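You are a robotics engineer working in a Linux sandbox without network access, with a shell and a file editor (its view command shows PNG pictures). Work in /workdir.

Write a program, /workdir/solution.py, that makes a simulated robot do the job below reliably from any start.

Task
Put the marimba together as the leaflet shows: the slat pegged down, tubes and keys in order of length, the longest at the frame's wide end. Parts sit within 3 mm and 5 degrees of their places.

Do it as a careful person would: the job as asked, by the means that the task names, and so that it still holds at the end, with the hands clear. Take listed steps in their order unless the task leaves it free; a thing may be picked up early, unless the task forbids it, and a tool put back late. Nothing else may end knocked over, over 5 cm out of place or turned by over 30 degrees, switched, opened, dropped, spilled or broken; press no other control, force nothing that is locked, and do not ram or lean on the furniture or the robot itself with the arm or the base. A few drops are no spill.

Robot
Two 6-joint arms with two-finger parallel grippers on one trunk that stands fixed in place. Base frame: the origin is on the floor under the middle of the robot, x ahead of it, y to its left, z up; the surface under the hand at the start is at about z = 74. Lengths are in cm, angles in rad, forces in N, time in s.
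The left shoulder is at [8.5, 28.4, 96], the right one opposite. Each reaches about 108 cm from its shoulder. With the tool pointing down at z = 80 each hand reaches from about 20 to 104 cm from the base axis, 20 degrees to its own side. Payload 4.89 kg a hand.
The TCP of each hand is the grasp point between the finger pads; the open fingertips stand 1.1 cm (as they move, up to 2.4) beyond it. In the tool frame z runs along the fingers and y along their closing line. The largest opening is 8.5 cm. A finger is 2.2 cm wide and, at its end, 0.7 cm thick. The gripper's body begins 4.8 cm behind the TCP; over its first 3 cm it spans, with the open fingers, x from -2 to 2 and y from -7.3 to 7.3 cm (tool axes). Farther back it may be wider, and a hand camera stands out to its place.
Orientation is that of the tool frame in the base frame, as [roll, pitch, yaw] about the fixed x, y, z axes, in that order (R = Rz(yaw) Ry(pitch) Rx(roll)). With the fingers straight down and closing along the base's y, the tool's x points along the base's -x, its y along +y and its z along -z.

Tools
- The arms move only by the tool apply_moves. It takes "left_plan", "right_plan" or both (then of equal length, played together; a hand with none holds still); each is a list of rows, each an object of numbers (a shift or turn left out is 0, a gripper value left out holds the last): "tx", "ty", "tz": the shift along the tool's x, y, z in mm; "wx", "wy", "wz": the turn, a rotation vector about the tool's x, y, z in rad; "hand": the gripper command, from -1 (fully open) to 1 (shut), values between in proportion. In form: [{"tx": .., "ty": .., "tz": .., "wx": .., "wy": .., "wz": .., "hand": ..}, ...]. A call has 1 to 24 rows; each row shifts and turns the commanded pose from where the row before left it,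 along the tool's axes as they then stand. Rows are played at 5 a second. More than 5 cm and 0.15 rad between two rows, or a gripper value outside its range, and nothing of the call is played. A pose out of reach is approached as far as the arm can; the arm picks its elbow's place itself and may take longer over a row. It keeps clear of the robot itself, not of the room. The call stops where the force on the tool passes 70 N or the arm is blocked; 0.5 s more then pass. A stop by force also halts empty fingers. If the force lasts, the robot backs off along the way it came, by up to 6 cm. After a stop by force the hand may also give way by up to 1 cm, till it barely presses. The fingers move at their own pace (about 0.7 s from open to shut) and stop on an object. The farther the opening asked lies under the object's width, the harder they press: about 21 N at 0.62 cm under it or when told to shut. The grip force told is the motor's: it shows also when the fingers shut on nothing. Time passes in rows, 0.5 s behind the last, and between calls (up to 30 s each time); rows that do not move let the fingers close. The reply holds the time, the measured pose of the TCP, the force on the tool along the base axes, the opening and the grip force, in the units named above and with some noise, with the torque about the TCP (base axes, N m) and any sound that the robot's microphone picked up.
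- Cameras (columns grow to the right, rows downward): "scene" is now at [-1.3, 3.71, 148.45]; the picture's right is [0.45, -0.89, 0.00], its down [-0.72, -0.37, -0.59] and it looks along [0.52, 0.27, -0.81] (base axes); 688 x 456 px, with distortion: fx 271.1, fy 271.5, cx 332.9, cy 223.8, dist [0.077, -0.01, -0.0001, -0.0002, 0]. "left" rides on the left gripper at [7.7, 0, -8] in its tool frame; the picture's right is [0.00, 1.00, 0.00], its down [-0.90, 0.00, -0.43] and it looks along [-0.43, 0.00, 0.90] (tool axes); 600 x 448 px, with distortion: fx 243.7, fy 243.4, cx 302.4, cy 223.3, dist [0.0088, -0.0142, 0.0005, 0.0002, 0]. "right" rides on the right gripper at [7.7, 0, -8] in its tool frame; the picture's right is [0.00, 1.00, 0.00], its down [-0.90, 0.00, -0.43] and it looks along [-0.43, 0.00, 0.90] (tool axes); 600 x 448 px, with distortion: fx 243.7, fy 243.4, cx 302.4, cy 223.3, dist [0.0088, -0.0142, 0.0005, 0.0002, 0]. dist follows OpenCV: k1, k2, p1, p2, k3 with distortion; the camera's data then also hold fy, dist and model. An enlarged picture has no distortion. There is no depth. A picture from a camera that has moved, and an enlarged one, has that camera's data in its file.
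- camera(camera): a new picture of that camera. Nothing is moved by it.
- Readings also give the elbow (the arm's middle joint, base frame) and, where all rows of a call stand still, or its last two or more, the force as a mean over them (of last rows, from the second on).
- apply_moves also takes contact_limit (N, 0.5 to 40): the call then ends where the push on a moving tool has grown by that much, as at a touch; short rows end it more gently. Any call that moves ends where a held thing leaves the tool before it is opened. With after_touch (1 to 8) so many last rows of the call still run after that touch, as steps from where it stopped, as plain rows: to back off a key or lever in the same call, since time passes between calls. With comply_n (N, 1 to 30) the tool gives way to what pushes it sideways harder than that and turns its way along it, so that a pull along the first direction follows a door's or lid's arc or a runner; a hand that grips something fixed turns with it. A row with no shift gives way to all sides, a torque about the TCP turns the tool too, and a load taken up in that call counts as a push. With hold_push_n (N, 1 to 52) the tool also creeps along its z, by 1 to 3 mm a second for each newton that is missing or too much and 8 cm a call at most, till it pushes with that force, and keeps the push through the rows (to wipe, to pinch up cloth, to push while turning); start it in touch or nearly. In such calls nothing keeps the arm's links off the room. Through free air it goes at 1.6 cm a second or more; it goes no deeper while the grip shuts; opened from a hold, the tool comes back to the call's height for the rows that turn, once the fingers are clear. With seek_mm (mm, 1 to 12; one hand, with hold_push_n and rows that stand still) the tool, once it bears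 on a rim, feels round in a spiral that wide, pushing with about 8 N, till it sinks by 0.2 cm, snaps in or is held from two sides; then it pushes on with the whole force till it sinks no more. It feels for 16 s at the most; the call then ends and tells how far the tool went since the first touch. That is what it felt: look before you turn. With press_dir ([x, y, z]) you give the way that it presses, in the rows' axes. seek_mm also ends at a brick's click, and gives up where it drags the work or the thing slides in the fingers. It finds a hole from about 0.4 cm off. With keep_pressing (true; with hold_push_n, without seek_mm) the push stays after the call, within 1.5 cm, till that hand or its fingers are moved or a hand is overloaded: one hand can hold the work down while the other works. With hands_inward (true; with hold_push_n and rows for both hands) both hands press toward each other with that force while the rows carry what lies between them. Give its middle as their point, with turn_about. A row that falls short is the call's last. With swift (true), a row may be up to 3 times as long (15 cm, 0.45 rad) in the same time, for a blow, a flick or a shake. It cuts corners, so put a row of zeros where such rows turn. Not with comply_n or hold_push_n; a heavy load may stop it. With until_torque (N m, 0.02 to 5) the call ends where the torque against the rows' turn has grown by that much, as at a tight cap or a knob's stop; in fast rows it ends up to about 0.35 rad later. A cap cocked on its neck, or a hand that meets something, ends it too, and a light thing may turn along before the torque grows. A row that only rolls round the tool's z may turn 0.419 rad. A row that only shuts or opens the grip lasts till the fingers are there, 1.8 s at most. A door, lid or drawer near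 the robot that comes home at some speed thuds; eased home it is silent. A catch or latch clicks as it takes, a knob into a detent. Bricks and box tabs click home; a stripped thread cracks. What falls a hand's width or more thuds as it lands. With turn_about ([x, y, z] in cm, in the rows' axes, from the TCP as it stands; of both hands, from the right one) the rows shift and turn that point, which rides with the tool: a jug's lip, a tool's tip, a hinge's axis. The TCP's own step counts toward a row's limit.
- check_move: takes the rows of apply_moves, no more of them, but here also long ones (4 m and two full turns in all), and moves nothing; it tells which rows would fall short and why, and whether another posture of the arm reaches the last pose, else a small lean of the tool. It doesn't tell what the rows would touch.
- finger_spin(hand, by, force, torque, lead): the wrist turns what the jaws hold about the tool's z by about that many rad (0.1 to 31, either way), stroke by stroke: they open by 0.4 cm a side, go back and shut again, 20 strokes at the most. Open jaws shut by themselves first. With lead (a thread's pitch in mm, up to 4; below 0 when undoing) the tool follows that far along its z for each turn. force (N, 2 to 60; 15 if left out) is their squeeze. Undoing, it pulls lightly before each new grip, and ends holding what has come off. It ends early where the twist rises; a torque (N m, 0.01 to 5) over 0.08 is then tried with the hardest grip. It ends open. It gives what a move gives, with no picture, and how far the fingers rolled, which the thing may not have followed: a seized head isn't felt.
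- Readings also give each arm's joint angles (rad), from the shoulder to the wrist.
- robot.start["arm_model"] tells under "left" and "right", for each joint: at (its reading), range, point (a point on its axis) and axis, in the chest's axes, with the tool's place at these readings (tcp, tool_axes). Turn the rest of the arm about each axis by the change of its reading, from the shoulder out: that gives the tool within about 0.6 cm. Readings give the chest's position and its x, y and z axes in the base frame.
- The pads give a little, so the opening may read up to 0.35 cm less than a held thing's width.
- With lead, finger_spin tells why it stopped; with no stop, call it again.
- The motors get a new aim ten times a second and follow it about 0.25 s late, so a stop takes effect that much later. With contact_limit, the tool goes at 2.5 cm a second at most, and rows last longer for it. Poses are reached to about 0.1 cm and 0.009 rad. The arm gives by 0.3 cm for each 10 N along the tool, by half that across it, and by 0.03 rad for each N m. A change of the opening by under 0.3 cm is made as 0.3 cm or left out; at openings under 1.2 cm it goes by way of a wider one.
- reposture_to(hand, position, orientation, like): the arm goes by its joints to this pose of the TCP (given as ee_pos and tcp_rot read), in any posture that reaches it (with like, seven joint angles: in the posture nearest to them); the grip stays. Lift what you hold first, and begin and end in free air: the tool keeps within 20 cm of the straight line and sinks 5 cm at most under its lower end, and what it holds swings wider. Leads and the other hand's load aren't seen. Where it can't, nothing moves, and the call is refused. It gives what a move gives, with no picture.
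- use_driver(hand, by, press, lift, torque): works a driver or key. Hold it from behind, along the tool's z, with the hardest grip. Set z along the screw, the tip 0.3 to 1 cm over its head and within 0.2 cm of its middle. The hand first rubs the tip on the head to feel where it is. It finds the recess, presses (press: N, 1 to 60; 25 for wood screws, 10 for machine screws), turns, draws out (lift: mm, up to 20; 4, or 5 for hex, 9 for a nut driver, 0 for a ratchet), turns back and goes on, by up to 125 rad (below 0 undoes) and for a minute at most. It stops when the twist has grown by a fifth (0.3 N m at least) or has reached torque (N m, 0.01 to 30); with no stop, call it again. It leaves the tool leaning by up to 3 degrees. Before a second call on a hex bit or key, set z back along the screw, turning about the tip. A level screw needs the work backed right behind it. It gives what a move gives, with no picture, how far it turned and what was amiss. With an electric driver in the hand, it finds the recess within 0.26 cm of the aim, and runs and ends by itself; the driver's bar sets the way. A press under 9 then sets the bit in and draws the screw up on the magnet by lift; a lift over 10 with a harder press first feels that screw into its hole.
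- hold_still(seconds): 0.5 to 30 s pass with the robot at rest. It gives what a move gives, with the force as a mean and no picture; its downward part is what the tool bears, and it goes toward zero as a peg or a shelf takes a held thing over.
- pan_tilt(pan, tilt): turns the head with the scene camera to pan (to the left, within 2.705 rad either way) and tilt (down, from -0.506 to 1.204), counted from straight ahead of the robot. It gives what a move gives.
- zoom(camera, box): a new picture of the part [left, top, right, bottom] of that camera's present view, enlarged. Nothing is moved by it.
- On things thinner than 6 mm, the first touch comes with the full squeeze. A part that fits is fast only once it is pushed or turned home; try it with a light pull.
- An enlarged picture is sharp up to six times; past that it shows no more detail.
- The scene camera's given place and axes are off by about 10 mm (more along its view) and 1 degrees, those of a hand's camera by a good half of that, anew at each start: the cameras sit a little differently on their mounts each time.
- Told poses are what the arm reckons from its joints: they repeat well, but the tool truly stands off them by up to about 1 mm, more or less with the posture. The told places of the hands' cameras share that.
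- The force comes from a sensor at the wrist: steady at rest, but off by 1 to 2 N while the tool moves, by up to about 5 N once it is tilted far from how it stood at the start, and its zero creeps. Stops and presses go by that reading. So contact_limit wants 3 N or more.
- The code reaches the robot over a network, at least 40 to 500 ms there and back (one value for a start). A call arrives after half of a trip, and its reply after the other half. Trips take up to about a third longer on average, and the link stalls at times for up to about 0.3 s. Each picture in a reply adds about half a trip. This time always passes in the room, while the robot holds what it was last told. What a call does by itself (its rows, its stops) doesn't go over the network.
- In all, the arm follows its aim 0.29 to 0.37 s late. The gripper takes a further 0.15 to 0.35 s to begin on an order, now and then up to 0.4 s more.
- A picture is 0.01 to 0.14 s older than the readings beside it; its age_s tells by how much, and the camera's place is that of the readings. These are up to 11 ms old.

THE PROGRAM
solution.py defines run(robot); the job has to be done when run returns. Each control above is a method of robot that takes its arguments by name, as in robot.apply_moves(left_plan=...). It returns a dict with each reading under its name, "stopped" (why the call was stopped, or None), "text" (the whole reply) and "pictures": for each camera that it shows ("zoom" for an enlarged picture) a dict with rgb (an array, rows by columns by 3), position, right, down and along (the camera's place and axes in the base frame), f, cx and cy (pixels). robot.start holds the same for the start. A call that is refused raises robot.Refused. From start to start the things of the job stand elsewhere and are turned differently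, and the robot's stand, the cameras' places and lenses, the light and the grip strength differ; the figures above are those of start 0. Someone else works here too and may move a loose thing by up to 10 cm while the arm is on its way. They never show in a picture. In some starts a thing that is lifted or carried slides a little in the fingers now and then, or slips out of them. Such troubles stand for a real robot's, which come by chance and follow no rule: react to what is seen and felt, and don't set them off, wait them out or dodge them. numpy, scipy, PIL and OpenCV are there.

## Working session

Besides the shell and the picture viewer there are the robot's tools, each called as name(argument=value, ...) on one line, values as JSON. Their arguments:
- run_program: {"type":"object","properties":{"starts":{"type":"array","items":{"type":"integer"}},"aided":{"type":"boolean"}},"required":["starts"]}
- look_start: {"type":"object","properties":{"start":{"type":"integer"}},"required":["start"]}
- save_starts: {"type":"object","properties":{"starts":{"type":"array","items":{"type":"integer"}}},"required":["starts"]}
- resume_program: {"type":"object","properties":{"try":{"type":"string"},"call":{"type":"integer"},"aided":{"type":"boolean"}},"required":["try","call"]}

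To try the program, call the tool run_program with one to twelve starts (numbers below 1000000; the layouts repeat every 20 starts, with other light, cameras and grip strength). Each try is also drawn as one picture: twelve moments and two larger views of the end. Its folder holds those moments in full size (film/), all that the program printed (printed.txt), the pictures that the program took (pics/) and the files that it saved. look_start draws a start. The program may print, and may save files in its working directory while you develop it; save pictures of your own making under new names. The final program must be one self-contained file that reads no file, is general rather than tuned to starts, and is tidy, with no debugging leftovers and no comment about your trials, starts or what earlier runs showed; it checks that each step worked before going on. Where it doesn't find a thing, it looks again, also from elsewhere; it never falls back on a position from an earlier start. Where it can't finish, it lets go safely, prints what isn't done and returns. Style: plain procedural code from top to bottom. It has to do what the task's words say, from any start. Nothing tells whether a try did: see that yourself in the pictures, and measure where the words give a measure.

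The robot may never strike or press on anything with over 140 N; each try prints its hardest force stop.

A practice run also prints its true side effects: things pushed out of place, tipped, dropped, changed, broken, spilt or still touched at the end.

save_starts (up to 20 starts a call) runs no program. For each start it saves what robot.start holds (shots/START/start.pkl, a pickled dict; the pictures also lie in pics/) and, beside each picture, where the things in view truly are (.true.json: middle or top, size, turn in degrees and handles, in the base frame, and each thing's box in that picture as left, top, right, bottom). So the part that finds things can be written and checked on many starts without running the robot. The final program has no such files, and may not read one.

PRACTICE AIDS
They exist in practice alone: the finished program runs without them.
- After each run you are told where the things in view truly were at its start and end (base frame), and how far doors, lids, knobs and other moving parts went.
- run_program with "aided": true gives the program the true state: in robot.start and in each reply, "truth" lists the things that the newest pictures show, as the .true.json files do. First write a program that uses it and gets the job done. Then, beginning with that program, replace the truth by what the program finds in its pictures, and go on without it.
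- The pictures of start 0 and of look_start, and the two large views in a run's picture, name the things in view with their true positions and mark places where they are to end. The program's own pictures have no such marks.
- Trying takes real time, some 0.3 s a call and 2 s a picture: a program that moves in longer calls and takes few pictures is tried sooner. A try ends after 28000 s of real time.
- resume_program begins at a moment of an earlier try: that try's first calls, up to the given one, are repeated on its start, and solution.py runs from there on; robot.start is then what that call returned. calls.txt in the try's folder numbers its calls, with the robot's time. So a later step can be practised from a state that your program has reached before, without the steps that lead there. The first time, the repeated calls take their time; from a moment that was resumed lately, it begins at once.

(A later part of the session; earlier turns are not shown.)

```bash
cd /workdir; ls dev; wc -l dev/p*.py; cat dev/build.sh; cat dev/ev.sh
```

```text
base.py
build.sh
col.py
devhooks.py
ed.py
ev.sh
final_v1.py
g1.py
g2.py
g3.py
g4.py
g5.py
geo.py
lg.sh
light.npy
lint.py
off.py
p1_model.py
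p2_vision.py
p3_motion.py
p4_watch.py
p5_plan.py
p6_job.py
par.pkl
par3.pkl
t1.py
t10.py
t11.py
t12.py
t2.py
t3.py
t4.py
t5.py
t6.py
t7.py
t8.py
t9.py
vw.py
x1.py
x2.py
  335 dev/p1_model.py
  478 dev/p2_vision.py
  234 dev/p3_motion.py
  189 dev/p4_watch.py
  176 dev/p5_plan.py
  450 dev/p6_job.py
 1862 total
#!/bin/bash
# build.sh dev|final
cd /workdir/dev
if [ "$1" = final ]; then cat p[0-9]_*.py | grep -v '  #D$' > ../solution.py; else cat p[0-9]_*.py devhooks.py $2 > ../solution.py; fi
python3 -m py_compile ../solution.py && wc -l ../solution.py
#!/bin/bash
# ev.sh RUN [max lines] : unusual events
for d in /workdir/runs/$1*; do echo "== $(basename $d)"; grep -a "STOP\|BUMP\|MOVED\|NOT SEATED\|EMPTY\|NO PLAN\|seek\|pressed\|Stopped\|Error\|spot\]\|calibration\|search\|put together\|lower [0-9].*row" $d/printed.txt | sed 's/   / /; s/stopped in row/row/; s/\([ [-]\)0\./\1./g; s/; the commanded pose is now the measured one//; s/ (\(left\|right\) hand)//' | cut -c1-130 | head -${2:-14}; done
```

```bash
cd /workdir/dev; cat p1_model.py
```

```text
"""Assemble the marimba in the leaflet's order: slat, pegs, tubes, keys.

Each thing is a dict with a kind, a rank (0 is the longest) and a 4 x 4 pose. Its shape is a list
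of prisms, from which come both the edges that are fitted to the hand cameras' pictures and the
points that the gripper has to stay clear of. Lengths are in cm, angles in rad.
"""
from functools import lru_cache
from itertools import product

import cv2
import numpy as np
from scipy.ndimage import gaussian_filter1d
from scipy.spatial import ConvexHull, cKDTree
from scipy.spatial.transform import Rotation

HANDS = ("left", "right")
TABLE = 74.0
CAMERA_IN_TOOL = (7.69, 0.0, -7.96)

# The kit's measures; heights are counted from the table.
PITCH = 4.8
PEG_HOLE = 18.4
CROSSBAR_TOP = 10.5
FELT_TOP = 13.7
PIN_TOP = 15.4
SLAT_THICK = 0.9
KEY_THICK = 1.0
PEG_SHAFT = 2.6
PEG_LONG = 4.2
TUBE_NECK = 1.8
LEAFLET_WIDE = 42.0
LEAFLET_DEEP = 22.0
LEAFLET_HIGH = 31.0

COUNT = {"frame": 1, "slat": 1, "block": 1, "peg": 2, "tube": 7, "key": 7}
STUFF = {"frame": "frame", "slat": "beech", "block": "beech", "peg": "red", "tube": "bamboo",
         "key": "dark"}
BARS = ("slat", "key")
WIDTH = {"slat": 4.2, "key": 3.0, "tube": 3.0, "peg": 1.6}
AREA = ((5.0, 115.0), (-70.0, 110.0))

# Leeways: how far a fit may shift and turn a thing, by the way that it rests.
FLAT = np.array([1.0, 1.0, 0, 0, 0, 0.1])
LYING = np.array([1.0, 1.0, 0.05, 0.02, 0.02, 0.3])
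LOOSE = np.array([1.0, 1.0, 0.7, 0.1, 0.1, 0.1])

# What is known of the robot and the table; filled by set_up and survey.
state = {}


class Stuck(Exception):
    """The job cannot go on."""


# ---------------------------------------------------------------- poses

def shift(x=0.0, y=0.0, z=0.0):
    pose = np.eye(4)
    pose[:3, 3] = x, y, z
    return pose


def turn(x=0.0, y=0.0, z=0.0):
    pose = np.eye(4)
    pose[:3, :3] = cv2.Rodrigues(np.array([x, y, z], float))[0]
    return pose


def inverse(pose):
    return np.linalg.inv(pose)


def carry(pose, points):
    return np.asarray(points, float) @ pose[:3, :3].T + pose[:3, 3]


def turn_of(pose):
    return Rotation.from_matrix(pose[:3, :3]).as_rotvec()


def heading(pose):
    return np.arctan2(-pose[0, 1], pose[1, 1])


def lean(pose):
    return np.arccos(np.clip(abs(pose[2, 2]), 0, 1))


def levelled(pose):
    return shift(*pose[:2, 3], TABLE) @ turn(z=heading(pose))


def wrap(angle):
    return (angle + np.pi) % (2 * np.pi) - np.pi


def unit(vectors):
    return vectors / np.maximum(np.linalg.norm(vectors, axis=-1, keepdims=True), 1e-9)


# ---------------------------------------------------------------- shapes

def key_length(rank):
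    return 21.0 - 1.05 * rank


def tube_length(rank):
    return 11.6 - 0.9 * rank


def station(rank):
    """Place of a tube or key along the frame, whose x points to the narrow end."""
    return PITCH * (rank - 3)


def rail_offset(x):
    return 5.7 - 0.0625 * x


def lying_pose(kind, rank):
    """How a peg or a tube rests on its side, its top toward x."""
    if kind == "peg":
        return shift(-2.8, 0, TABLE + 0.8) @ turn(y=np.pi / 2)
    length = tube_length(rank)
    return shift(-length / 2, 0, TABLE + 1.48) @ turn(y=np.pi / 2 - 0.3 / (length - TUBE_NECK))


def prism(stuff, x, y, half, low, high, angle=0.0, hole=False, rounded=False):
    """A box (two half sizes) or a cylinder (one radius) with its outline and outward normals."""
    if len(half) == 1:
        around = np.linspace(0, 2 * np.pi, 32 if half[0] > 0.35 else 12, endpoint=False)
        normal = np.c_[np.cos(around), np.sin(around), 0 * around]
        rim, share = half[0] * normal, np.full(len(around), 1.5 / len(around))
    else:
        rim, normal, share = [], [], []
        for axis in (0, 1):
            count = int(np.clip(half[1 - axis] * 4, 3, 50))
            for side in (-1, 1):
                for along in (np.arange(count) + 1) / (count + 1) * 2 - 1:
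                    normal.append(side * np.eye(3)[axis])
                    rim.append(half[axis] * normal[-1] + along * half[1 - axis] * np.eye(3)[1 - axis])
                    share.append(1 / count)
    return {"stuff": stuff, "pose": shift(x, y) @ turn(z=angle), "half": half, "low": low,
            "high": high, "hole": hole, "rounded": rounded, "rim": np.array(rim), "share": np.array(share),
            "normal": np.array(normal) * (-1 if hole else 1)}


@lru_cache(maxsize=None)
def shape(kind, rank):
    """The prisms of a thing; its origin is the middle of its underside."""
    if kind == "frame":
        parts = []
        for side in (-1, 1):
            y, angle = side * rail_offset(0), side * (rail_offset(1) - rail_offset(0))
            x = side * PEG_HOLE
            parts += [prism("wood", 0, y, (20, 0.44), 11.3, 13.44, angle),
                      prism("felt", 0, y, (17, 0.41), 13.44, FELT_TOP, angle),
                      prism("wood", x, 0, (1.1, rail_offset(x) - 0.7), 8.5, CROSSBAR_TOP),
                      prism("wood", x, 0, (0.42,), 8.5, CROSSBAR_TOP, hole=True),
                      prism("wood", x, 0, (0.94, rail_offset(x) + 2.45), 0, 1.05),
                      prism("wood", 0, y, (17.6, 0.37), 2.0, 3.2, angle)]
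            parts += [prism("wood", x, way * rail_offset(x), (0.8, 0.67), 1.05, 11.3) for way in (-1, 1)]
            parts += [prism("brass", station(i), side * rail_offset(station(i)), (0.19,), FELT_TOP,
                            PIN_TOP - 0.15) for i in range(7)]
        return parts
    if kind == "slat":
        return ([prism("beech", 0, 0, (19.48, 2.08), 0.04, SLAT_THICK - 0.04)]
                + [prism("beech", station(i), 0, (1.59,), 0, SLAT_THICK, hole=True) for i in range(7)]
                + [prism("beech", side * PEG_HOLE, 0, (0.42,), 0, SLAT_THICK, hole=True)
                   for side in (-1, 1)])
    if kind == "key":
        return ([prism("dark", 0, 0, (key_length(rank) / 2 - 0.02, 1.49), 0, KEY_THICK)]
                + [prism("dark", side * rail_offset(station(rank)), 0, (0.32,), 0, KEY_THICK, hole=True)
                   for side in (-1, 1)])
    if kind == "tube":
        top = tube_length(rank)
        return [prism("cane", 0, 0, (1.47,), 0, top),
                prism("cane", 0, 0, (1.79,), top - TUBE_NECK, top - 1.5),
                prism("cane", 0, 0, (1.15,), 0, top, hole=True)]
    if kind == "peg":
        return [prism("paint", 0, 0, (0.375,), 0.18, PEG_SHAFT + 0.05, rounded=True),
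                prism("paint", 0, 0, (0.79,), PEG_SHAFT, PEG_LONG - 0.3, rounded=True),
                prism("paint", 0, 0, (0.6,), PEG_LONG - 0.9, PEG_LONG)]
    return [prism("beech", 0, 0, (4.0, 1.8), 0, 2.75)]


@lru_cache(maxsize=None)
def skin(kind, rank):
    """Points on the outside of a thing, in its own axes."""
    if kind == "leaflet":
        across, up = (g.ravel() for g in np.meshgrid(np.linspace(-0.5, 0.5, 30), np.linspace(-1, 1, 61)))
        return np.c_[(up + 1) * LEAFLET_DEEP / 2, across * LEAFLET_WIDE, (1 - abs(up)) * LEAFLET_HIGH]
    points = []
    for part in shape(kind, rank):
        if not part["hole"]:
            for z in np.linspace(part["low"], part["high"], int(part["high"] - part["low"]) + 2):
                points.append(carry(part["pose"], part["rim"][::3 - len(part["half"])] + (0, 0, z)))
            if min(part["half"]) > 1:
                points.append(carry(part["pose"], part["rim"][::2] * (0.9, 0.2, 1) + (0, 0, part["high"])))
    return np.vstack(points)


def skin_of(thing):
    return carry(thing["pose"], skin(thing["kind"], thing["rank"]))


def middle_of(thing):
    points = skin(thing["kind"], thing["rank"])
    return carry(thing["pose"], (points.min(0) + points.max(0)) / 2)


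def new_thing(kind, rank, pose):
    return {"kind": kind, "rank": rank, "pose": pose, "seat": None, "leeway": FLAT}


def things_of(kind):
    return [thing for thing in state["things"] if thing["kind"] == kind]


def all_but(*left_out):
    return [thing for thing in state["things"] if all(thing is not other for other in left_out)]


def riders():
    """The things that have been put in their places on the frame."""
    return [thing for thing in state["things"] if thing["seat"] is not None]


def members(thing):
    """The thing, and for the frame also what rides on it."""
    if thing["kind"] != "frame":
        return [thing]
    return [thing] + [{**rider, "pose": thing["pose"] @ rider["seat"]} for rider in riders()]


def outline(thing, eye):
    """The thing's edges that face the eye: points, tangents, outward directions and wall heights."""
    rows, stuffs = [], []
    for part in shape(thing["kind"], thing["rank"]):
        pose = thing["pose"] @ part["pose"]
        local_eye, normal, up = carry(inverse(pose), eye), part["normal"], np.array([0, 0, 1.0])
        wall_seen = ((local_eye - part["rim"]) * normal).sum(1) > 0
        height = part["high"] - part["low"]
        pieces = []
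        for z, way in ((part["high"], 1), (part["low"], -1)):
            face_seen = (local_eye[2] - z) * way > 0
            keep = wall_seen ^ face_seen if part["rounded"] else wall_seen | face_seen
            pieces.append((part["rim"][keep] + z * up, np.cross(up, normal[keep]), normal[keep] + way * up,
                           (wall_seen & face_seen)[keep, None] * -way * height * up, part["share"][keep]))
        away = np.hypot(*local_eye[:2])
        if len(part["half"]) == 1 and not part["hole"] and height > 1 and away > 1.2 * part["half"][0]:
            count = int(max(5, height * 1.5))
            levels = np.linspace(part["low"], part["high"], count + 2)[1:-1, None]
            for side in (-1, 1):
                angle = np.arctan2(local_eye[1], local_eye[0]) + side * np.arccos(part["half"][0] / away)
                out = np.tile([np.cos(angle), np.sin(angle), 0], (count, 1))
                pieces.append((part["half"][0] * out + levels * up, 0 * out + up, out, 0 * out,
                               np.full(count, 0.6 / count)))
        axes = pose[:3, :3].T
        for points, tangent, out, wall, share in pieces:
            share = share * (0.1 if part["stuff"] == "brass" else 1)
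            rows.append(np.c_[carry(pose, points), tangent @ axes, out @ axes, wall @ axes, share,
                              np.full(len(points), part["hole"])])
            stuffs += [part["stuff"]] * len(points)
    rows = np.vstack(rows)
    return {"point": rows[:, :3], "tangent": rows[:, 3:6], "out": rows[:, 6:9], "wall": rows[:, 9:12],
            "share": rows[:, 12], "hole": rows[:, 13] > 0, "stuff": np.array(stuffs)}


def crossing(part, start, way):
    """Distances along rays, given in a prism's axes, at which they enter and leave it."""
    way = np.where(abs(way) < 1e-9, 1e-9, way)
    spans = [(np.array([[part["low"]], [part["high"]]]) - start[:, 2]) / way[:, 2]]
    if len(part["half"]) == 1:
        a, b = (way[:, :2] ** 2).sum(1), (way[:, :2] * start[:, :2]).sum(1)
        c = (start[:, :2] ** 2).sum(1) - (part["half"][0] - 0.01) ** 2
        root = np.sqrt(np.maximum(b * b - a * c, 0))
        spans.append(np.array([-b - root, -b + root]) / a)
    else:
        spans += [(np.array([[-half], [half]]) - start[:, i]) / way[:, i]
                  for i, half in enumerate(part["half"])]
    spans = np.array(spans)
    return np.maximum(spans.min(1).max(0), 0), spans.max(1).min(0)


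def hidden(points, eye, things):
    """Which of the points one of the things hides from the eye."""
    result = np.zeros(len(points), bool)
    way = unit(eye - points)
    for thing in things:
        if thing["kind"] == "leaflet":
            continue
        size = np.linalg.norm(np.ptp(skin(thing["kind"], thing["rank"]), axis=0)) / 2
        near = np.flatnonzero(np.linalg.norm(np.cross(middle_of(thing) - points, way), axis=1) < size + 0.1)
        parts = shape(thing["kind"], thing["rank"])
        back = inverse(thing["pose"])
        start, ray = carry(back, points[near]), way[near] @ thing["pose"][:3, :3]
        for part in parts if len(near) else ():
            if part["hole"]:
                continue
            axes = part["pose"][:3, :3]
            enter, leave = crossing(part, (start - part["pose"][:3, 3]) @ axes, ray @ axes)
            hit = np.flatnonzero(leave - enter > 0.05)
            for hole in parts:
                if hole["hole"] and len(hit):
                    ends = start[hit] + ray[hit] * np.array([enter[hit], leave[hit]])[..., None]
                    apart = np.linalg.norm(ends[..., :2] - hole["pose"][:2, 3], axis=2).max(0)
                    hit = hit[apart > hole["half"][0] + 0.01]
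            result[near[hit]] = True
    return result


# ---------------------------------------------------------------- gripper

def fingertip(opening):
    """How far the fingertips stand beyond the TCP."""
    return np.sqrt(5.75 ** 2 - (opening / 2 - 0.55) ** 2) - 3.32


@lru_cache(maxsize=None)
def gripper_corners(opening):
    """Corners of the gripper's convex pieces in the tool's axes: the fingers, then the palm."""
    y, tip = opening / 2, fingertip(opening)
    sections = [(1.1, [(y, tip), (y + 0.72, tip), (y + 0.72, tip - 3.8), (y, tip - 3.8)]),
                (1.35, [(y + 0.5, tip - 1.3), (y + 1.35, tip - 1.3), (y + 3.15, tip - 4.7),
                        (y + 3.15, tip - 5.6), (y + 0.5, tip - 5.0)]),
                (2.0, [(y + 0.2, tip - 4.1), (y + 1.4, tip - 4.1), (y + 3.15, tip - 5.0), (6.7, -6.3),
                       (6.7, -9.5), (0.7, -7.6)])]
    pieces = [np.array([(way * half, side * a, b) for way in (-1, 1) for a, b in section])
              for half, section in sections for side in (-1, 1)]
    palm = [(a * x, b * y, z) for x, y, z in ((2.0, 2.0, -4.9), (3.0, 2.5, -5.9), (3.8, 3.2, -7.5), (3.8, 4.2, -13))
            for a in (-1, 1) for b in (-1, 1)]
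    return pieces + [np.array(palm)]
```

```bash
cd /workdir/dev; cat p2_vision.py
```

```text
# ---------------------------------------------------------------- pictures

def ramp(values, zero, one):
    return np.clip((values - zero) / (one - zero), 0, 1)


def table_tint(view, light, red, yellow):
    """The table's colour in a picture: the commonest tint near the one that the camera first saw on it."""
    if view["hand"] not in state["white"]:
        grid = ground_grid(TABLE)
        pixels = project(view, grid)
        near = (abs(grid[..., :2] - state["centre"][:2]) < (12, 45)).all(2) & (sample(free_pixels(view), pixels) > 0.9)
        seen = sample(np.dstack([light, red, yellow]), pixels)[near]
        state["white"][view["hand"]] = np.median(seen[seen[:, 0] >= np.median(seen[:, 0]), 1:], axis=0)
    usual_red, usual_yellow = state["white"][view["hand"]]
    bright = light >= np.median(light)
    offsets, edges = np.linspace(-0.15, 0.15, 61), np.linspace(-0.1525, 0.1525, 62)
    counts = np.histogram2d(red[bright] - usual_red, yellow[bright] - usual_yellow, [edges, edges])[0]
    counts = np.sqrt(cv2.GaussianBlur(counts, (0, 0), 2) + 0.01) * np.exp(-800 * (offsets[:, None] ** 2 + offsets ** 2))
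    return state["white"][view["hand"]] + offsets[list(np.unravel_index(counts.argmax(), counts.shape))]


def colour_maps(view, rgb):
    """How much each pixel looks like each material, with the table's colour as the white point."""
    logs = np.log(cv2.GaussianBlur(rgb.astype(np.float32), (0, 0), 0.7) + 6)
    light, red, yellow = logs[..., 1], logs[..., 0] - logs[..., 1], logs[..., 1] - logs[..., 2]
    white = table_tint(view, light, red, yellow)
    red, yellow = red - np.float32(white[0]), yellow - np.float32(white[1])
    tint = np.hypot(red, yellow)
    light = light - np.float32(np.percentile(light[tint <= max(0.03, tint.min())], 65))
    scarlet = ramp(red - yellow, 0.28, 0.42)
    felt = ramp(yellow - red, -0.02, 0.03) * ramp(yellow, 0.05, 0.11) * ramp(light, -1.0, -0.7)
    wood = ramp(red - yellow, -0.02, 0.04) * ramp(red, 0.13, 0.2) * (1 - scarlet)
    bamboo = ramp(yellow - 1.6 * red, 0.02, 0.08) * ramp(yellow, 0.1, 0.22)
    return {"light": light, "red": scarlet, "felt": felt, "wood": wood, "bamboo": bamboo,
            "frame": np.minimum(felt + wood, 1), "cane": np.maximum(felt, bamboo),
            "table": ramp(tint, 0.085, 0.05) * ramp(light, -0.9, -0.65),
            "dark": ramp(red, 0.26, 0.19) * ramp(yellow, 0.17, 0.11)
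            * ramp(-light - 3.5 * np.minimum(yellow, 0), 0.45, 0.75),
            "paint": np.maximum(scarlet, 0.6 * ramp(red - yellow, 0.1, 0.2)),
            "paper": ramp(yellow, -0.02, -0.07) * ramp(light, -0.7, -0.4),
            "brass": ramp(yellow - red, 0.2, 0.35),
            "beech": ramp(red, 0.04, 0.09) * ramp(yellow - red, -0.09, -0.04)
            * ramp(yellow - 1.7 * red, 0.06, 0.01) * ramp(red, 0.36, 0.29)}


def told_camera(picture):
    pose = shift(*picture["position"])
    axes = np.array([picture["right"], picture["down"], picture["along"]], float).T
    pose[:3, :3] = Rotation.from_matrix(axes).as_matrix()
    return pose


def make_view(hand, picture, opening):
    rgb = np.asarray(picture["rgb"], np.uint8)
    told = told_camera(picture)
    view = {"hand": hand, "told": told, "tool": told @ inverse(state["camera"][hand]),
            "opening": round(opening, 1), "lab": cv2.cvtColor(rgb.astype(np.float32) / 255, cv2.COLOR_RGB2Lab),
            "focal": np.array([picture["f"], picture.get("fy", picture["f"])]),
            "centre": np.array([picture["cx"], picture["cy"]]),
            "dist": np.array(picture.get("dist", np.zeros(5)), float)}
    view["maps"] = colour_maps(view, rgb)
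    return view


def camera_of(view):
    return view["told"] @ state["mount"][view["hand"]]


def project(view, points):
    local = carry(inverse(camera_of(view)), points)
    depth = np.maximum(local[..., 2], 0.05)
    x, y = local[..., 0] / depth, local[..., 1] / depth
    k1, k2, p1, p2, k3 = view["dist"]
    square = x * x + y * y
    r = np.minimum(square, 2.8)
    gain, fade = 1 + r * (k1 + r * (k2 + r * k3)), r / np.maximum(square, 1e-9)
    bent = np.stack([x * gain + fade * (2 * p1 * x * y + p2 * (square + 2 * x * x)),
                     y * gain + fade * (2 * p2 * x * y + p1 * (square + 2 * y * y))], -1)
    return np.clip(bent * view["focal"] + view["centre"], -20000, 20000)


def sample(image, pixels):
    pixels = pixels.astype(np.float32)
    return cv2.remap(image, pixels[..., 0], pixels[..., 1], cv2.INTER_LINEAR)


def free_pixels(view):
    """1 where the picture shows the room, 0 on the hand's own gripper and along the border."""
    known = view["hand"] in state["calibrated"]
    if view.get("free_for") != known:
        blocked = np.zeros(view["lab"].shape[:2], np.uint8)
        for corners in gripper_corners(view["opening"]):
            corners = np.c_[corners[:, :2], np.maximum(corners[:, 2], -7.6)]
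            pixels = project(view, carry(view["tool"], corners)).astype(np.int32)
            cv2.fillConvexPoly(blocked, cv2.convexHull(pixels), 1)
        free = 1 - cv2.dilate(blocked, np.ones((3, 3), np.uint8), iterations=3 if known else 25)
        view["free"], view["free_for"] = np.pad(free[5:-5, 5:-5], 5).astype(np.float32), known
    return view["free"]


# ---------------------------------------------------------------- fitting shapes to edges

def match_edges(thing, view, others, width):
    """For the thing's edge points in view, the offset in pixels to the likeliest edge nearby."""
    eye = camera_of(view)[:3, 3]
    edge = outline(thing, eye)
    edge["pixel"] = project(view, edge["point"])
    edge["crease"] = edge["wall"].any(1)
    edge["along"] = unit(project(view, edge["point"] + 0.02 * edge["tangent"]) - edge["pixel"])
    normal = edge["along"][:, ::-1] * (1, -1)
    outward = ((project(view, edge["point"] + 0.02 * edge["out"]) - edge["pixel"]) * normal).sum(1)
    edge["normal"] = normal * np.where(outward < 0, -1, 1)[:, None]
    wall = abs(((project(view, edge["point"] + edge["wall"]) - edge["pixel"]) * normal).sum(1))
    keep = sample(free_pixels(view), edge["pixel"][None])[0] > 0.99
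    keep &= ~edge["crease"] | (wall > max(3, 1.5 * width))
    if keep.any():
        keep[keep] = ~hidden(edge["point"][keep], eye, [thing] + others)
    edge = {name: values[keep] for name, values in edge.items()}
    if not keep.any():
        return None

    offsets = np.arange(-width - 3, width + 3.01, 0.5)
    probe = edge["pixel"][:, None] + edge["normal"][:, None] * offsets[:, None]
    profile = sum(sample(view["lab"], probe + side * edge["along"][:, None]) for side in (-1, 0, 1)) / 3
    slope = 2 * np.linalg.norm(gaussian_filter1d(profile, 1.4, axis=1, order=1), axis=2)
    stuff = np.zeros(slope.shape)
    for name in set(edge["stuff"]):
        stuff[edge["stuff"] == name] = sample(view["maps"][name], probe[edge["stuff"] == name])
    inside, outside = np.roll(stuff, 3, axis=1), np.roll(stuff, -4, axis=1)
    plain = (edge["crease"] | edge["hole"])[:, None]
    fitting = np.where(plain, np.maximum(inside, outside) * (1 - 0.3 * outside), inside * (1 - 0.7 * outside))
    peak = (slope >= np.roll(slope, 1, 1)) & (slope >= np.roll(slope, -1, 1)) & (abs(offsets) <= width)
    merit = peak * (slope > 1.0) * np.sqrt(slope) * (0.1 + fitting) * np.exp(-0.5 * (offsets / width) ** 2)
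    rows, best = np.arange(len(merit)), np.clip(merit.argmax(1), 1, len(offsets) - 2)
    before, at, after = (slope[rows, best + i] for i in (-1, 0, 1))
    fraction = np.clip(0.5 * (before - after) / np.minimum(before - 2 * at + after, -1e-6), -0.5, 0.5)
    edge["offset"] = offsets[best] + 0.5 * fraction
    edge["trust"] = ramp(merit[rows, best], 0.1, 0.7)
    return edge


def edges_seen(thing, view, width):
    group = members(thing)
    rest = all_but(thing, *(riders() if thing["kind"] == "frame" else ()))
    return [edge for member in group
            if (edge := match_edges(member, view, rest + [other for other in group if other is not member], width))]


def support(thing, views):
    """The share of the thing's visible edges that the pictures confirm, and how many points that is."""
    edges = [edge for view in views for edge in edges_seen(thing, view, 2.0)]
    if not edges:
        return 0.0, 0
    share, trust, offset = (np.concatenate([edge[name] for edge in edges])
                            for name in ("share", "trust", "offset"))
    return float(share @ (trust * ramp(abs(offset), 1.8, 0.8)) / share.sum()), len(share)


def colour_share(thing, views, name):
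    """How much of what the pictures show just inside the thing's outline looks like the named material."""
    inside = [sample(view["maps"][name], (edge["pixel"] - 2 * edge["normal"])[None])[0][~edge["hole"]]
              for view in views for edge in edges_seen(thing, view, 2.0)[:1]]
    return float(np.concatenate(inside + [[0]]).mean())


def fit(things, views, leeways, widths=(5, 3, 2, 1.5), pivots=None, hands=()):
    """Move the things, and the camera mounts of the named hands, onto the edges seen.

    A leeway gives the expected size of the three shifts and three turns about the thing's pivot.
    """
    pivots = pivots or [shift(*middle_of(thing)) for thing in things]
    scale = np.concatenate(list(leeways) + [(0.5, 0.5, 0.5, 0.02, 0.02, 0.02)] * len(hands))
    total = np.zeros(len(scale))
    for width in widths:
        blocks, offsets, trusts = [], [], []
        for index, thing in enumerate(things):
            for view, edge in ((view, edge) for view in views for edge in edges_seen(thing, view, width)):
                moved = project(view, edge["point"][:, None] + 0.01 * np.eye(3)) - edge["pixel"][:, None]
                pull = 100 * (moved * edge["normal"][:, None]).sum(2)
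                movers = [(index, pivots[index], 1)]
                if view["hand"] in hands:
                    movers.append((len(things) + hands.index(view["hand"]), camera_of(view), -1))
                block = np.zeros((len(pull), len(scale)))
                for slot, pivot, sign in movers:
                    moment = np.cross(edge["point"] - pivot[:3, 3], pull)
                    block[:, 6 * slot:6 * slot + 6] = sign * np.c_[pull @ pivot[:3, :3], moment @ pivot[:3, :3]]
                blocks.append(block * scale)
                offsets.append(edge["offset"])
                trusts.append(edge["trust"])
        if not blocks:
            return
        matrix, offset, trust = np.vstack(blocks), np.concatenate(offsets), np.concatenate(trusts)
        step = np.zeros(len(scale))
        for tolerance in np.linspace(width, 0.3 * width, 6):
            weight = trust / (1 + ((offset - matrix @ step) / tolerance) ** 2)
            step = np.linalg.solve((matrix.T * weight) @ matrix + np.eye(len(scale)),
                                   matrix.T @ (weight * offset) - total)
        total += step
        changes = [shift(*row[:3]) @ turn(*row[3:]) for row in (step * scale).reshape(-1, 6)]
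        for thing, pivot, change in zip(things, pivots, changes):
            thing["pose"] = pivot @ change @ inverse(pivot) @ thing["pose"]
        for hand, change in zip(hands, changes[len(things):]):
            state["mount"][hand] = state["mount"][hand] @ change


def fit_propped(thing, view):
    """Where a thing fits badly as it is thought to rest, see whether it is propped up on something."""
    resting, share = thing["pose"], support(thing, [view])[0]
    if 0.25 < share < 0.75:
        fit([thing], [view], [0.5 * LOOSE], (10, 6, 4, 2, 1.5))
        if support(thing, [view])[0] > max(share + 0.15, 0.7) and skin_of(thing)[:, 2].min() > TABLE - 0.3:
            thing["leeway"] = LOOSE
        else:
            thing["pose"] = resting


# ---------------------------------------------------------------- finding things

CELL = 0.3


def ground_grid(z):
    x, y = np.meshgrid(np.arange(*AREA[0], CELL), np.arange(*AREA[1], CELL), indexing="ij")
    return np.stack([x, y, np.full(x.shape, z)], -1)


def top_view(views, names, z):
    """The named maps as seen from above on the level z, averaged over the views."""
    grid = ground_grid(z)
    sums, weights = 0, 1e-6
    for view in views:
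        pixels = project(view, grid)
        distance = np.linalg.norm(grid - camera_of(view)[:3, 3], axis=2)
        weight = sample(free_pixels(view), pixels) * (30 / np.maximum(distance, 25)) ** 3
        sums = sums + weight * np.array([sample(view["maps"][name], pixels) for name in names])
        weights = weights + weight
    return (sums / weights).astype(np.float32)


def stencils(thing, levels):
    """For each level a filter that answers to the thing's plan: plus inside its edges, minus outside."""
    edge = outline(thing, np.array([0, 0, 1e5]))
    out = unit(edge["out"][:, :2])
    share = edge["share"] * np.where(edge["hole"], 0.1, 1)
    if thing["kind"] == "frame":
        share = 1.0 * (edge["stuff"] == "wood") * ~edge["hole"]
    nearest = abs(edge["point"][:, 2:] - levels).argmin(1)
    half = np.ceil(abs(edge["point"][:, :2]).max(0) / CELL).astype(int) + 5
    filters = np.zeros((len(levels), *(2 * half + 1)), np.float32)
    for step in (-0.4, -0.3, 0.8, 1.1) if thing["kind"] == "frame" else (-0.45, -0.25, 0.35, 0.6):
        row, column = np.round((edge["point"][:, :2] + step * out) / CELL + half).astype(int).T
        np.add.at(filters, (nearest, row, column), -np.sign(step) * share / share.sum() / 4)
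    return filters


def peaks(scores, least, slack):
    """(score, layer, row, column) of the local bests of each layer that are near the best of all layers."""
    window = np.ones((9, 9), np.uint8)
    overall = cv2.dilate(scores.max(0), window)
    found = []
    for layer, score in enumerate(scores):
        good = (score >= cv2.dilate(score, window)) & (score > least) & (score > overall - slack)
        found += [(score[row, column], layer, row, column) for row, column in np.argwhere(good)]
    return sorted(found, reverse=True)


def cell_shift(row, column):
    return shift(AREA[0][0] + row * CELL, AREA[1][0] + column * CELL)


def cells_of(points):
    return tuple(np.clip(np.round((points[..., i] - low) / CELL), 0, (high - low) / CELL - 1).astype(int)
                 for i, (low, high) in enumerate(AREA))


def plan_guesses(kind, ranks, views, rest, angles):
    """Likely places of things that lie in the pose `rest`, turned by one of the angles."""
    if kind == "frame":
        levels = TABLE + np.array([0.5, 2.6, CROSSBAR_TOP - 0.9, FELT_TOP - 1.1])
    else:
        levels = skin_of(new_thing(kind, ranks[0], rest))[:, 2:].max(0) - (1.8 if kind == "tube" else 0.5)
    pictures = [np.subtract(*top_view(views, [STUFF[kind], "table"], level)) for level in levels]
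    scores = np.zeros((len(ranks),) + pictures[0].shape, np.float32)
    turned = np.zeros(scores.shape)
    for layer, rank in enumerate(ranks):
        for angle in angles:
            filters = stencils(new_thing(kind, rank, turn(z=angle) @ rest), levels)
            score = sum(cv2.filter2D(picture, -1, stencil, borderType=cv2.BORDER_CONSTANT)
                        for picture, stencil in zip(pictures, filters))
            turned[layer][score > scores[layer]] = angle
            np.maximum(scores[layer], score, out=scores[layer])
    return [new_thing(kind, ranks[layer], cell_shift(row, column) @ turn(z=turned[layer, row, column]) @ rest)
            for _, layer, row, column in peaks(scores, 0.15, 0.05)]


def mouth_guesses(ranks, views, height=0.0):
    """Likely places of tubes that are upright at a height: a bright bamboo ring round a dark mouth."""
    radius = CELL * np.hypot(*np.mgrid[-6:7, -6:7])
    ring, mouth = ramp(abs(radius - 1.33), 0.25, 0.08), ramp(abs(radius - 0.8), 0.35, 0.2)
    ring, mouth = ring / ring.sum(), mouth / mouth.sum()
    scores = []
    for rank in ranks:
        light, bamboo = top_view(views, ["light", "bamboo"], TABLE + height + tube_length(rank))
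        scores.append(cv2.filter2D(light, -1, ring - mouth) * ramp(cv2.filter2D(bamboo, -1, ring), 0.3, 0.7))
    return [new_thing("tube", ranks[layer], cell_shift(row, column) @ shift(z=TABLE + height))
            for _, layer, row, column in peaks(np.array(scores), 0.25, 0.25)]


def both_ways(batch):
    """Each guess as it is and turned end for end."""
    return [{**guess, "pose": shift(*middle_of(guess)) @ turn(z=angle) @ shift(*-middle_of(guess)) @ guess["pose"]}
            for guess in batch for angle in (0, np.pi)]


def guesses(kind, views):
    """Batches of likely poses, each with its leeway: the usual way to rest first, then the rarer ones."""
    half_turn, full_turn = np.radians(np.arange(0, 180, 3)), np.radians(np.arange(0, 360, 3))
    upright = shift(z=TABLE)
    if kind == "frame":
        yield both_ways(plan_guesses(kind, [0], views, upright, full_turn)), FLAT
    elif kind == "block":
        yield plan_guesses(kind, [0], views, upright, half_turn), FLAT
    elif kind == "peg":
        yield plan_guesses(kind, [0], views, upright, [0]), np.array([1, 1, 0.15, 0.03, 0.03, 0])
        yield both_ways(plan_guesses(kind, [0], views, lying_pose(kind, 0), full_turn[::3])), LYING
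        for rest, angles in ((shift(z=TABLE - 1), [0]), (lying_pose(kind, 0), full_turn[::3])):
            yield both_ways(plan_guesses(kind, [0], views, raised(rest, CROSSBAR_TOP + 0.4), angles)), LOOSE
    elif kind == "tube":
        yield mouth_guesses(missing_ranks(kind), views), FLAT * (1, 1, 0, 0, 0, 0)
        for height, leeway in ((0, LYING), (1, LOOSE), (FELT_TOP - 1, LOOSE)):
            yield both_ways([guess for rank in missing_ranks(kind) for guess in plan_guesses(
                kind, [rank], views, raised(lying_pose(kind, rank), height), full_turn[::2])[:4]]), leeway
        for rank in missing_ranks(kind):
            hanging = CROSSBAR_TOP + SLAT_THICK + TUBE_NECK - tube_length(rank)
            yield [guess for height in (KEY_THICK, hanging, CROSSBAR_TOP + 0.5, FELT_TOP)
                   for guess in list(filter(is_new, mouth_guesses([rank], views, height)))[:2]], LOOSE
    else:
        yield plan_guesses(kind, missing_ranks(kind), views, upright, half_turn), FLAT
        for height in (0.6, FELT_TOP + 1.2, CROSSBAR_TOP):
            yield plan_guesses(kind, missing_ranks(kind), views, shift(z=TABLE + height), half_turn), LOOSE


def overlap(one, other):
    """Whether two things of a kind claim the same spot."""
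    if one["kind"] == "peg":
        return np.linalg.norm(middle_of(one) - middle_of(other)) < 2.4
    apart = cKDTree(skin_of(other)).query(skin_of(one))[0]
    return np.linalg.norm(middle_of(one)[:2] - middle_of(other)[:2]) < 2.4 or np.mean(apart < 0.5) > 0.55


def missing_ranks(kind):
    if COUNT[kind] == 7:
        return [rank for rank in range(7) if all(thing["rank"] != rank for thing in things_of(kind))]
    return [0] if len(things_of(kind)) < COUNT[kind] else []


def is_new(guess):
    kind = guess["kind"]
    return guess["rank"] in missing_ranks(kind) and not any(overlap(guess, thing) for thing in things_of(kind))


def evidence(guess, views):
    """The support of a guess, if it has the right colour and two calibrated views agree on it."""
    agreeing = [view for view in views for share, count in [support(guess, [view])] if share > 0.5 and count >= 20]
    needed = 2 if views[0]["hand"] in state["calibrated"] else 1
    if len(agreeing) < needed or colour_share(guess, agreeing, STUFF[guess["kind"]]) < 0.3:
        return 0
    return support(guess, views)[0]


def find(kind, views):
    """Add to the known things those of a kind that are missing and that the views show."""
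    def accept(least):
        for share, guess in sorted(rated, key=lambda pair: -pair[0]):
            if share > least and is_new(guess):
                state["things"].append(guess)
                log("  found", kind, guess["rank"], share, middle_of(guess), lean(guess["pose"]), dev_error(guess))  #D

    rated = []
    for batch, leeway in guesses(kind, views) if missing_ranks(kind) else ():
        if any(view["hand"] not in state["calibrated"] for view in views):
            leeway = np.maximum(leeway, (1, 1, 0.7, 0.01, 0.01, 0))
        for _, guess in zip(range(5 + 5 * len(missing_ranks(kind))), filter(is_new, batch)):
            close, guess["leeway"] = best_views(guess, views), leeway
            fit([guess], close, [leeway], (8, 6, 4, 2.5, 1.5))
            rated.append((evidence(guess, close), guess))
            accept(0.88)
        accept(0.78)
        if not missing_ranks(kind):
            break
    accept(0.6)


def best_views(thing, views):
    """The four views that show the thing largest."""
    points = skin_of(thing)[::5]

    def size(view):
        seen = sample(free_pixels(view), project(view, points)[None]).mean()
        return seen / np.linalg.norm(middle_of(thing) - camera_of(view)[:3, 3])

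    return sorted(views, key=size)[-4:]


def note_bare_table(view):
    pixels = project(view, ground_grid(TABLE))
    state["bare"] |= sample(cv2.erode(view["maps"]["table"] * free_pixels(view), None), pixels) > 0.7


def note_work_area():
    """The part of the table that the things are spread over; nothing is ever set down beyond it."""
    rows, columns = cells_of(np.vstack([skin_of(thing) for thing in all_but(*things_of("leaflet"))]))
    area = np.zeros(state["bare"].shape, np.uint8)
    cv2.fillConvexPoly(area, cv2.convexHull(np.c_[columns, rows].astype(np.int32)), 1)
    state["work area"] = cv2.dilate(area, None, iterations=8)


def find_leaflet(views):
    """The leaflet's foot is a wide strip of paper with bare table before it and at both its ends."""
    paper = top_view(views, ["paper"], TABLE + 0.5)[0]
    bare = cv2.morphologyEx(state["bare"].astype(np.float32), cv2.MORPH_CLOSE, np.ones((5, 5))) - paper
    x, y = CELL * np.mgrid[-85:86, -85:86]
    best = (0.69, None)
    for angle in np.radians(np.arange(-45, 46, 1.5)):
        back, across = x * np.cos(angle) + y * np.sin(angle), abs(y * np.cos(angle) - x * np.sin(angle))
        foot, beyond = abs(back - 1) < 1, across - LEAFLET_WIDE / 2
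        zones = ((paper, foot & (beyond < 0)), (bare, (abs(back + 1) < 1) & (beyond < 0)),
                 (bare, foot & (abs(beyond - 1) < 1)))
        score = sum(cv2.filter2D(picture, -1, zone / zone.sum()) for picture, zone in zones) / 3
        if score.max() > best[0]:
            best = score.max(), cell_shift(*np.unravel_index(score.argmax(), score.shape)) @ turn(z=angle)
    if best[1] is not None:
        state["things"] = all_but(*things_of("leaflet")) + [new_thing("leaflet", 0, shift(z=TABLE) @ best[1])]


def fit_mount(hand, views):
    """Find how the camera truly sits on the hand from views of the frame and the slat."""
    marks = things_of("frame") + things_of("slat")
    for mark in marks:
        mark["pose"], mark["leeway"] = levelled(mark["pose"]), FLAT
    for _ in range(2):
        rows, offsets = [], []
        for index, mark in enumerate(marks):
            for view in views:
                angles = heading(mark["pose"]) + np.radians(np.arange(-4, 4.1, 1))
                seen = [guess for guess in plan_guesses(mark["kind"], [0], [view], shift(z=TABLE), angles)
                        if np.linalg.norm(guess["pose"][:2, 3] - mark["pose"][:2, 3]) < 5]
                for x in (-12, 12) if seen else ():
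                    spot = (x, 0, FELT_TOP - 1 if mark["kind"] == "frame" else SLAT_THICK / 2)
                    point, camera = carry(mark["pose"], spot), camera_of(view)
                    pull = 100 * (project(view, point + 0.01 * np.eye(3)) - project(view, point)).T
                    row = np.zeros((2, 12))
                    row[:, :3] = -0.6 * pull @ camera[:3, :3]
                    row[:, 3:6] = -0.01 * np.cross(point - camera[:3, 3], pull) @ camera[:3, :3]
                    row[:, 6 + 3 * index:8 + 3 * index] = 3 * pull[:, :2]
                    row[:, 8 + 3 * index] = 0.1 * np.cross(point - mark["pose"][:3, 3], pull)[:, 2]
                    rows.append(row)
                    offsets.append(project(view, carry(seen[0]["pose"], spot)) - project(view, point))
        if not rows:
            return False
        matrix, offset, step = np.vstack(rows), np.concatenate(offsets), np.zeros(12)
        for tolerance in (30, 10, 5, 3, 2, 2):
            weight = 0.5 / (1 + ((offset - matrix @ step) / tolerance) ** 2)
            step = np.linalg.solve((matrix.T * weight) @ matrix + np.eye(12), matrix.T @ (weight * offset))
        state["mount"][hand] = state["mount"][hand] @ shift(*0.6 * step[:3]) @ turn(*0.01 * step[3:6])
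        for mark, (x, y, angle) in zip(marks, step[6:].reshape(2, 3)):
            mark["pose"] = shift(3 * x, 3 * y) @ mark["pose"] @ turn(z=0.1 * angle)
    fit(marks, views, [FLAT] * len(marks), (6, 4, 3), hands=[hand])
    state["calibrated"].add(hand)
    fit(marks, views, [FLAT] * len(marks), (3, 2, 1.5, 1.5), hands=[hand])
    shares = [share for mark in marks for view in views
              for share, count in [support(mark, [view])] if count > 60]
    if len(shares) < len(views) or min(shares) < 0.45:
        state["calibrated"].discard(hand)
    return hand in state["calibrated"]
```

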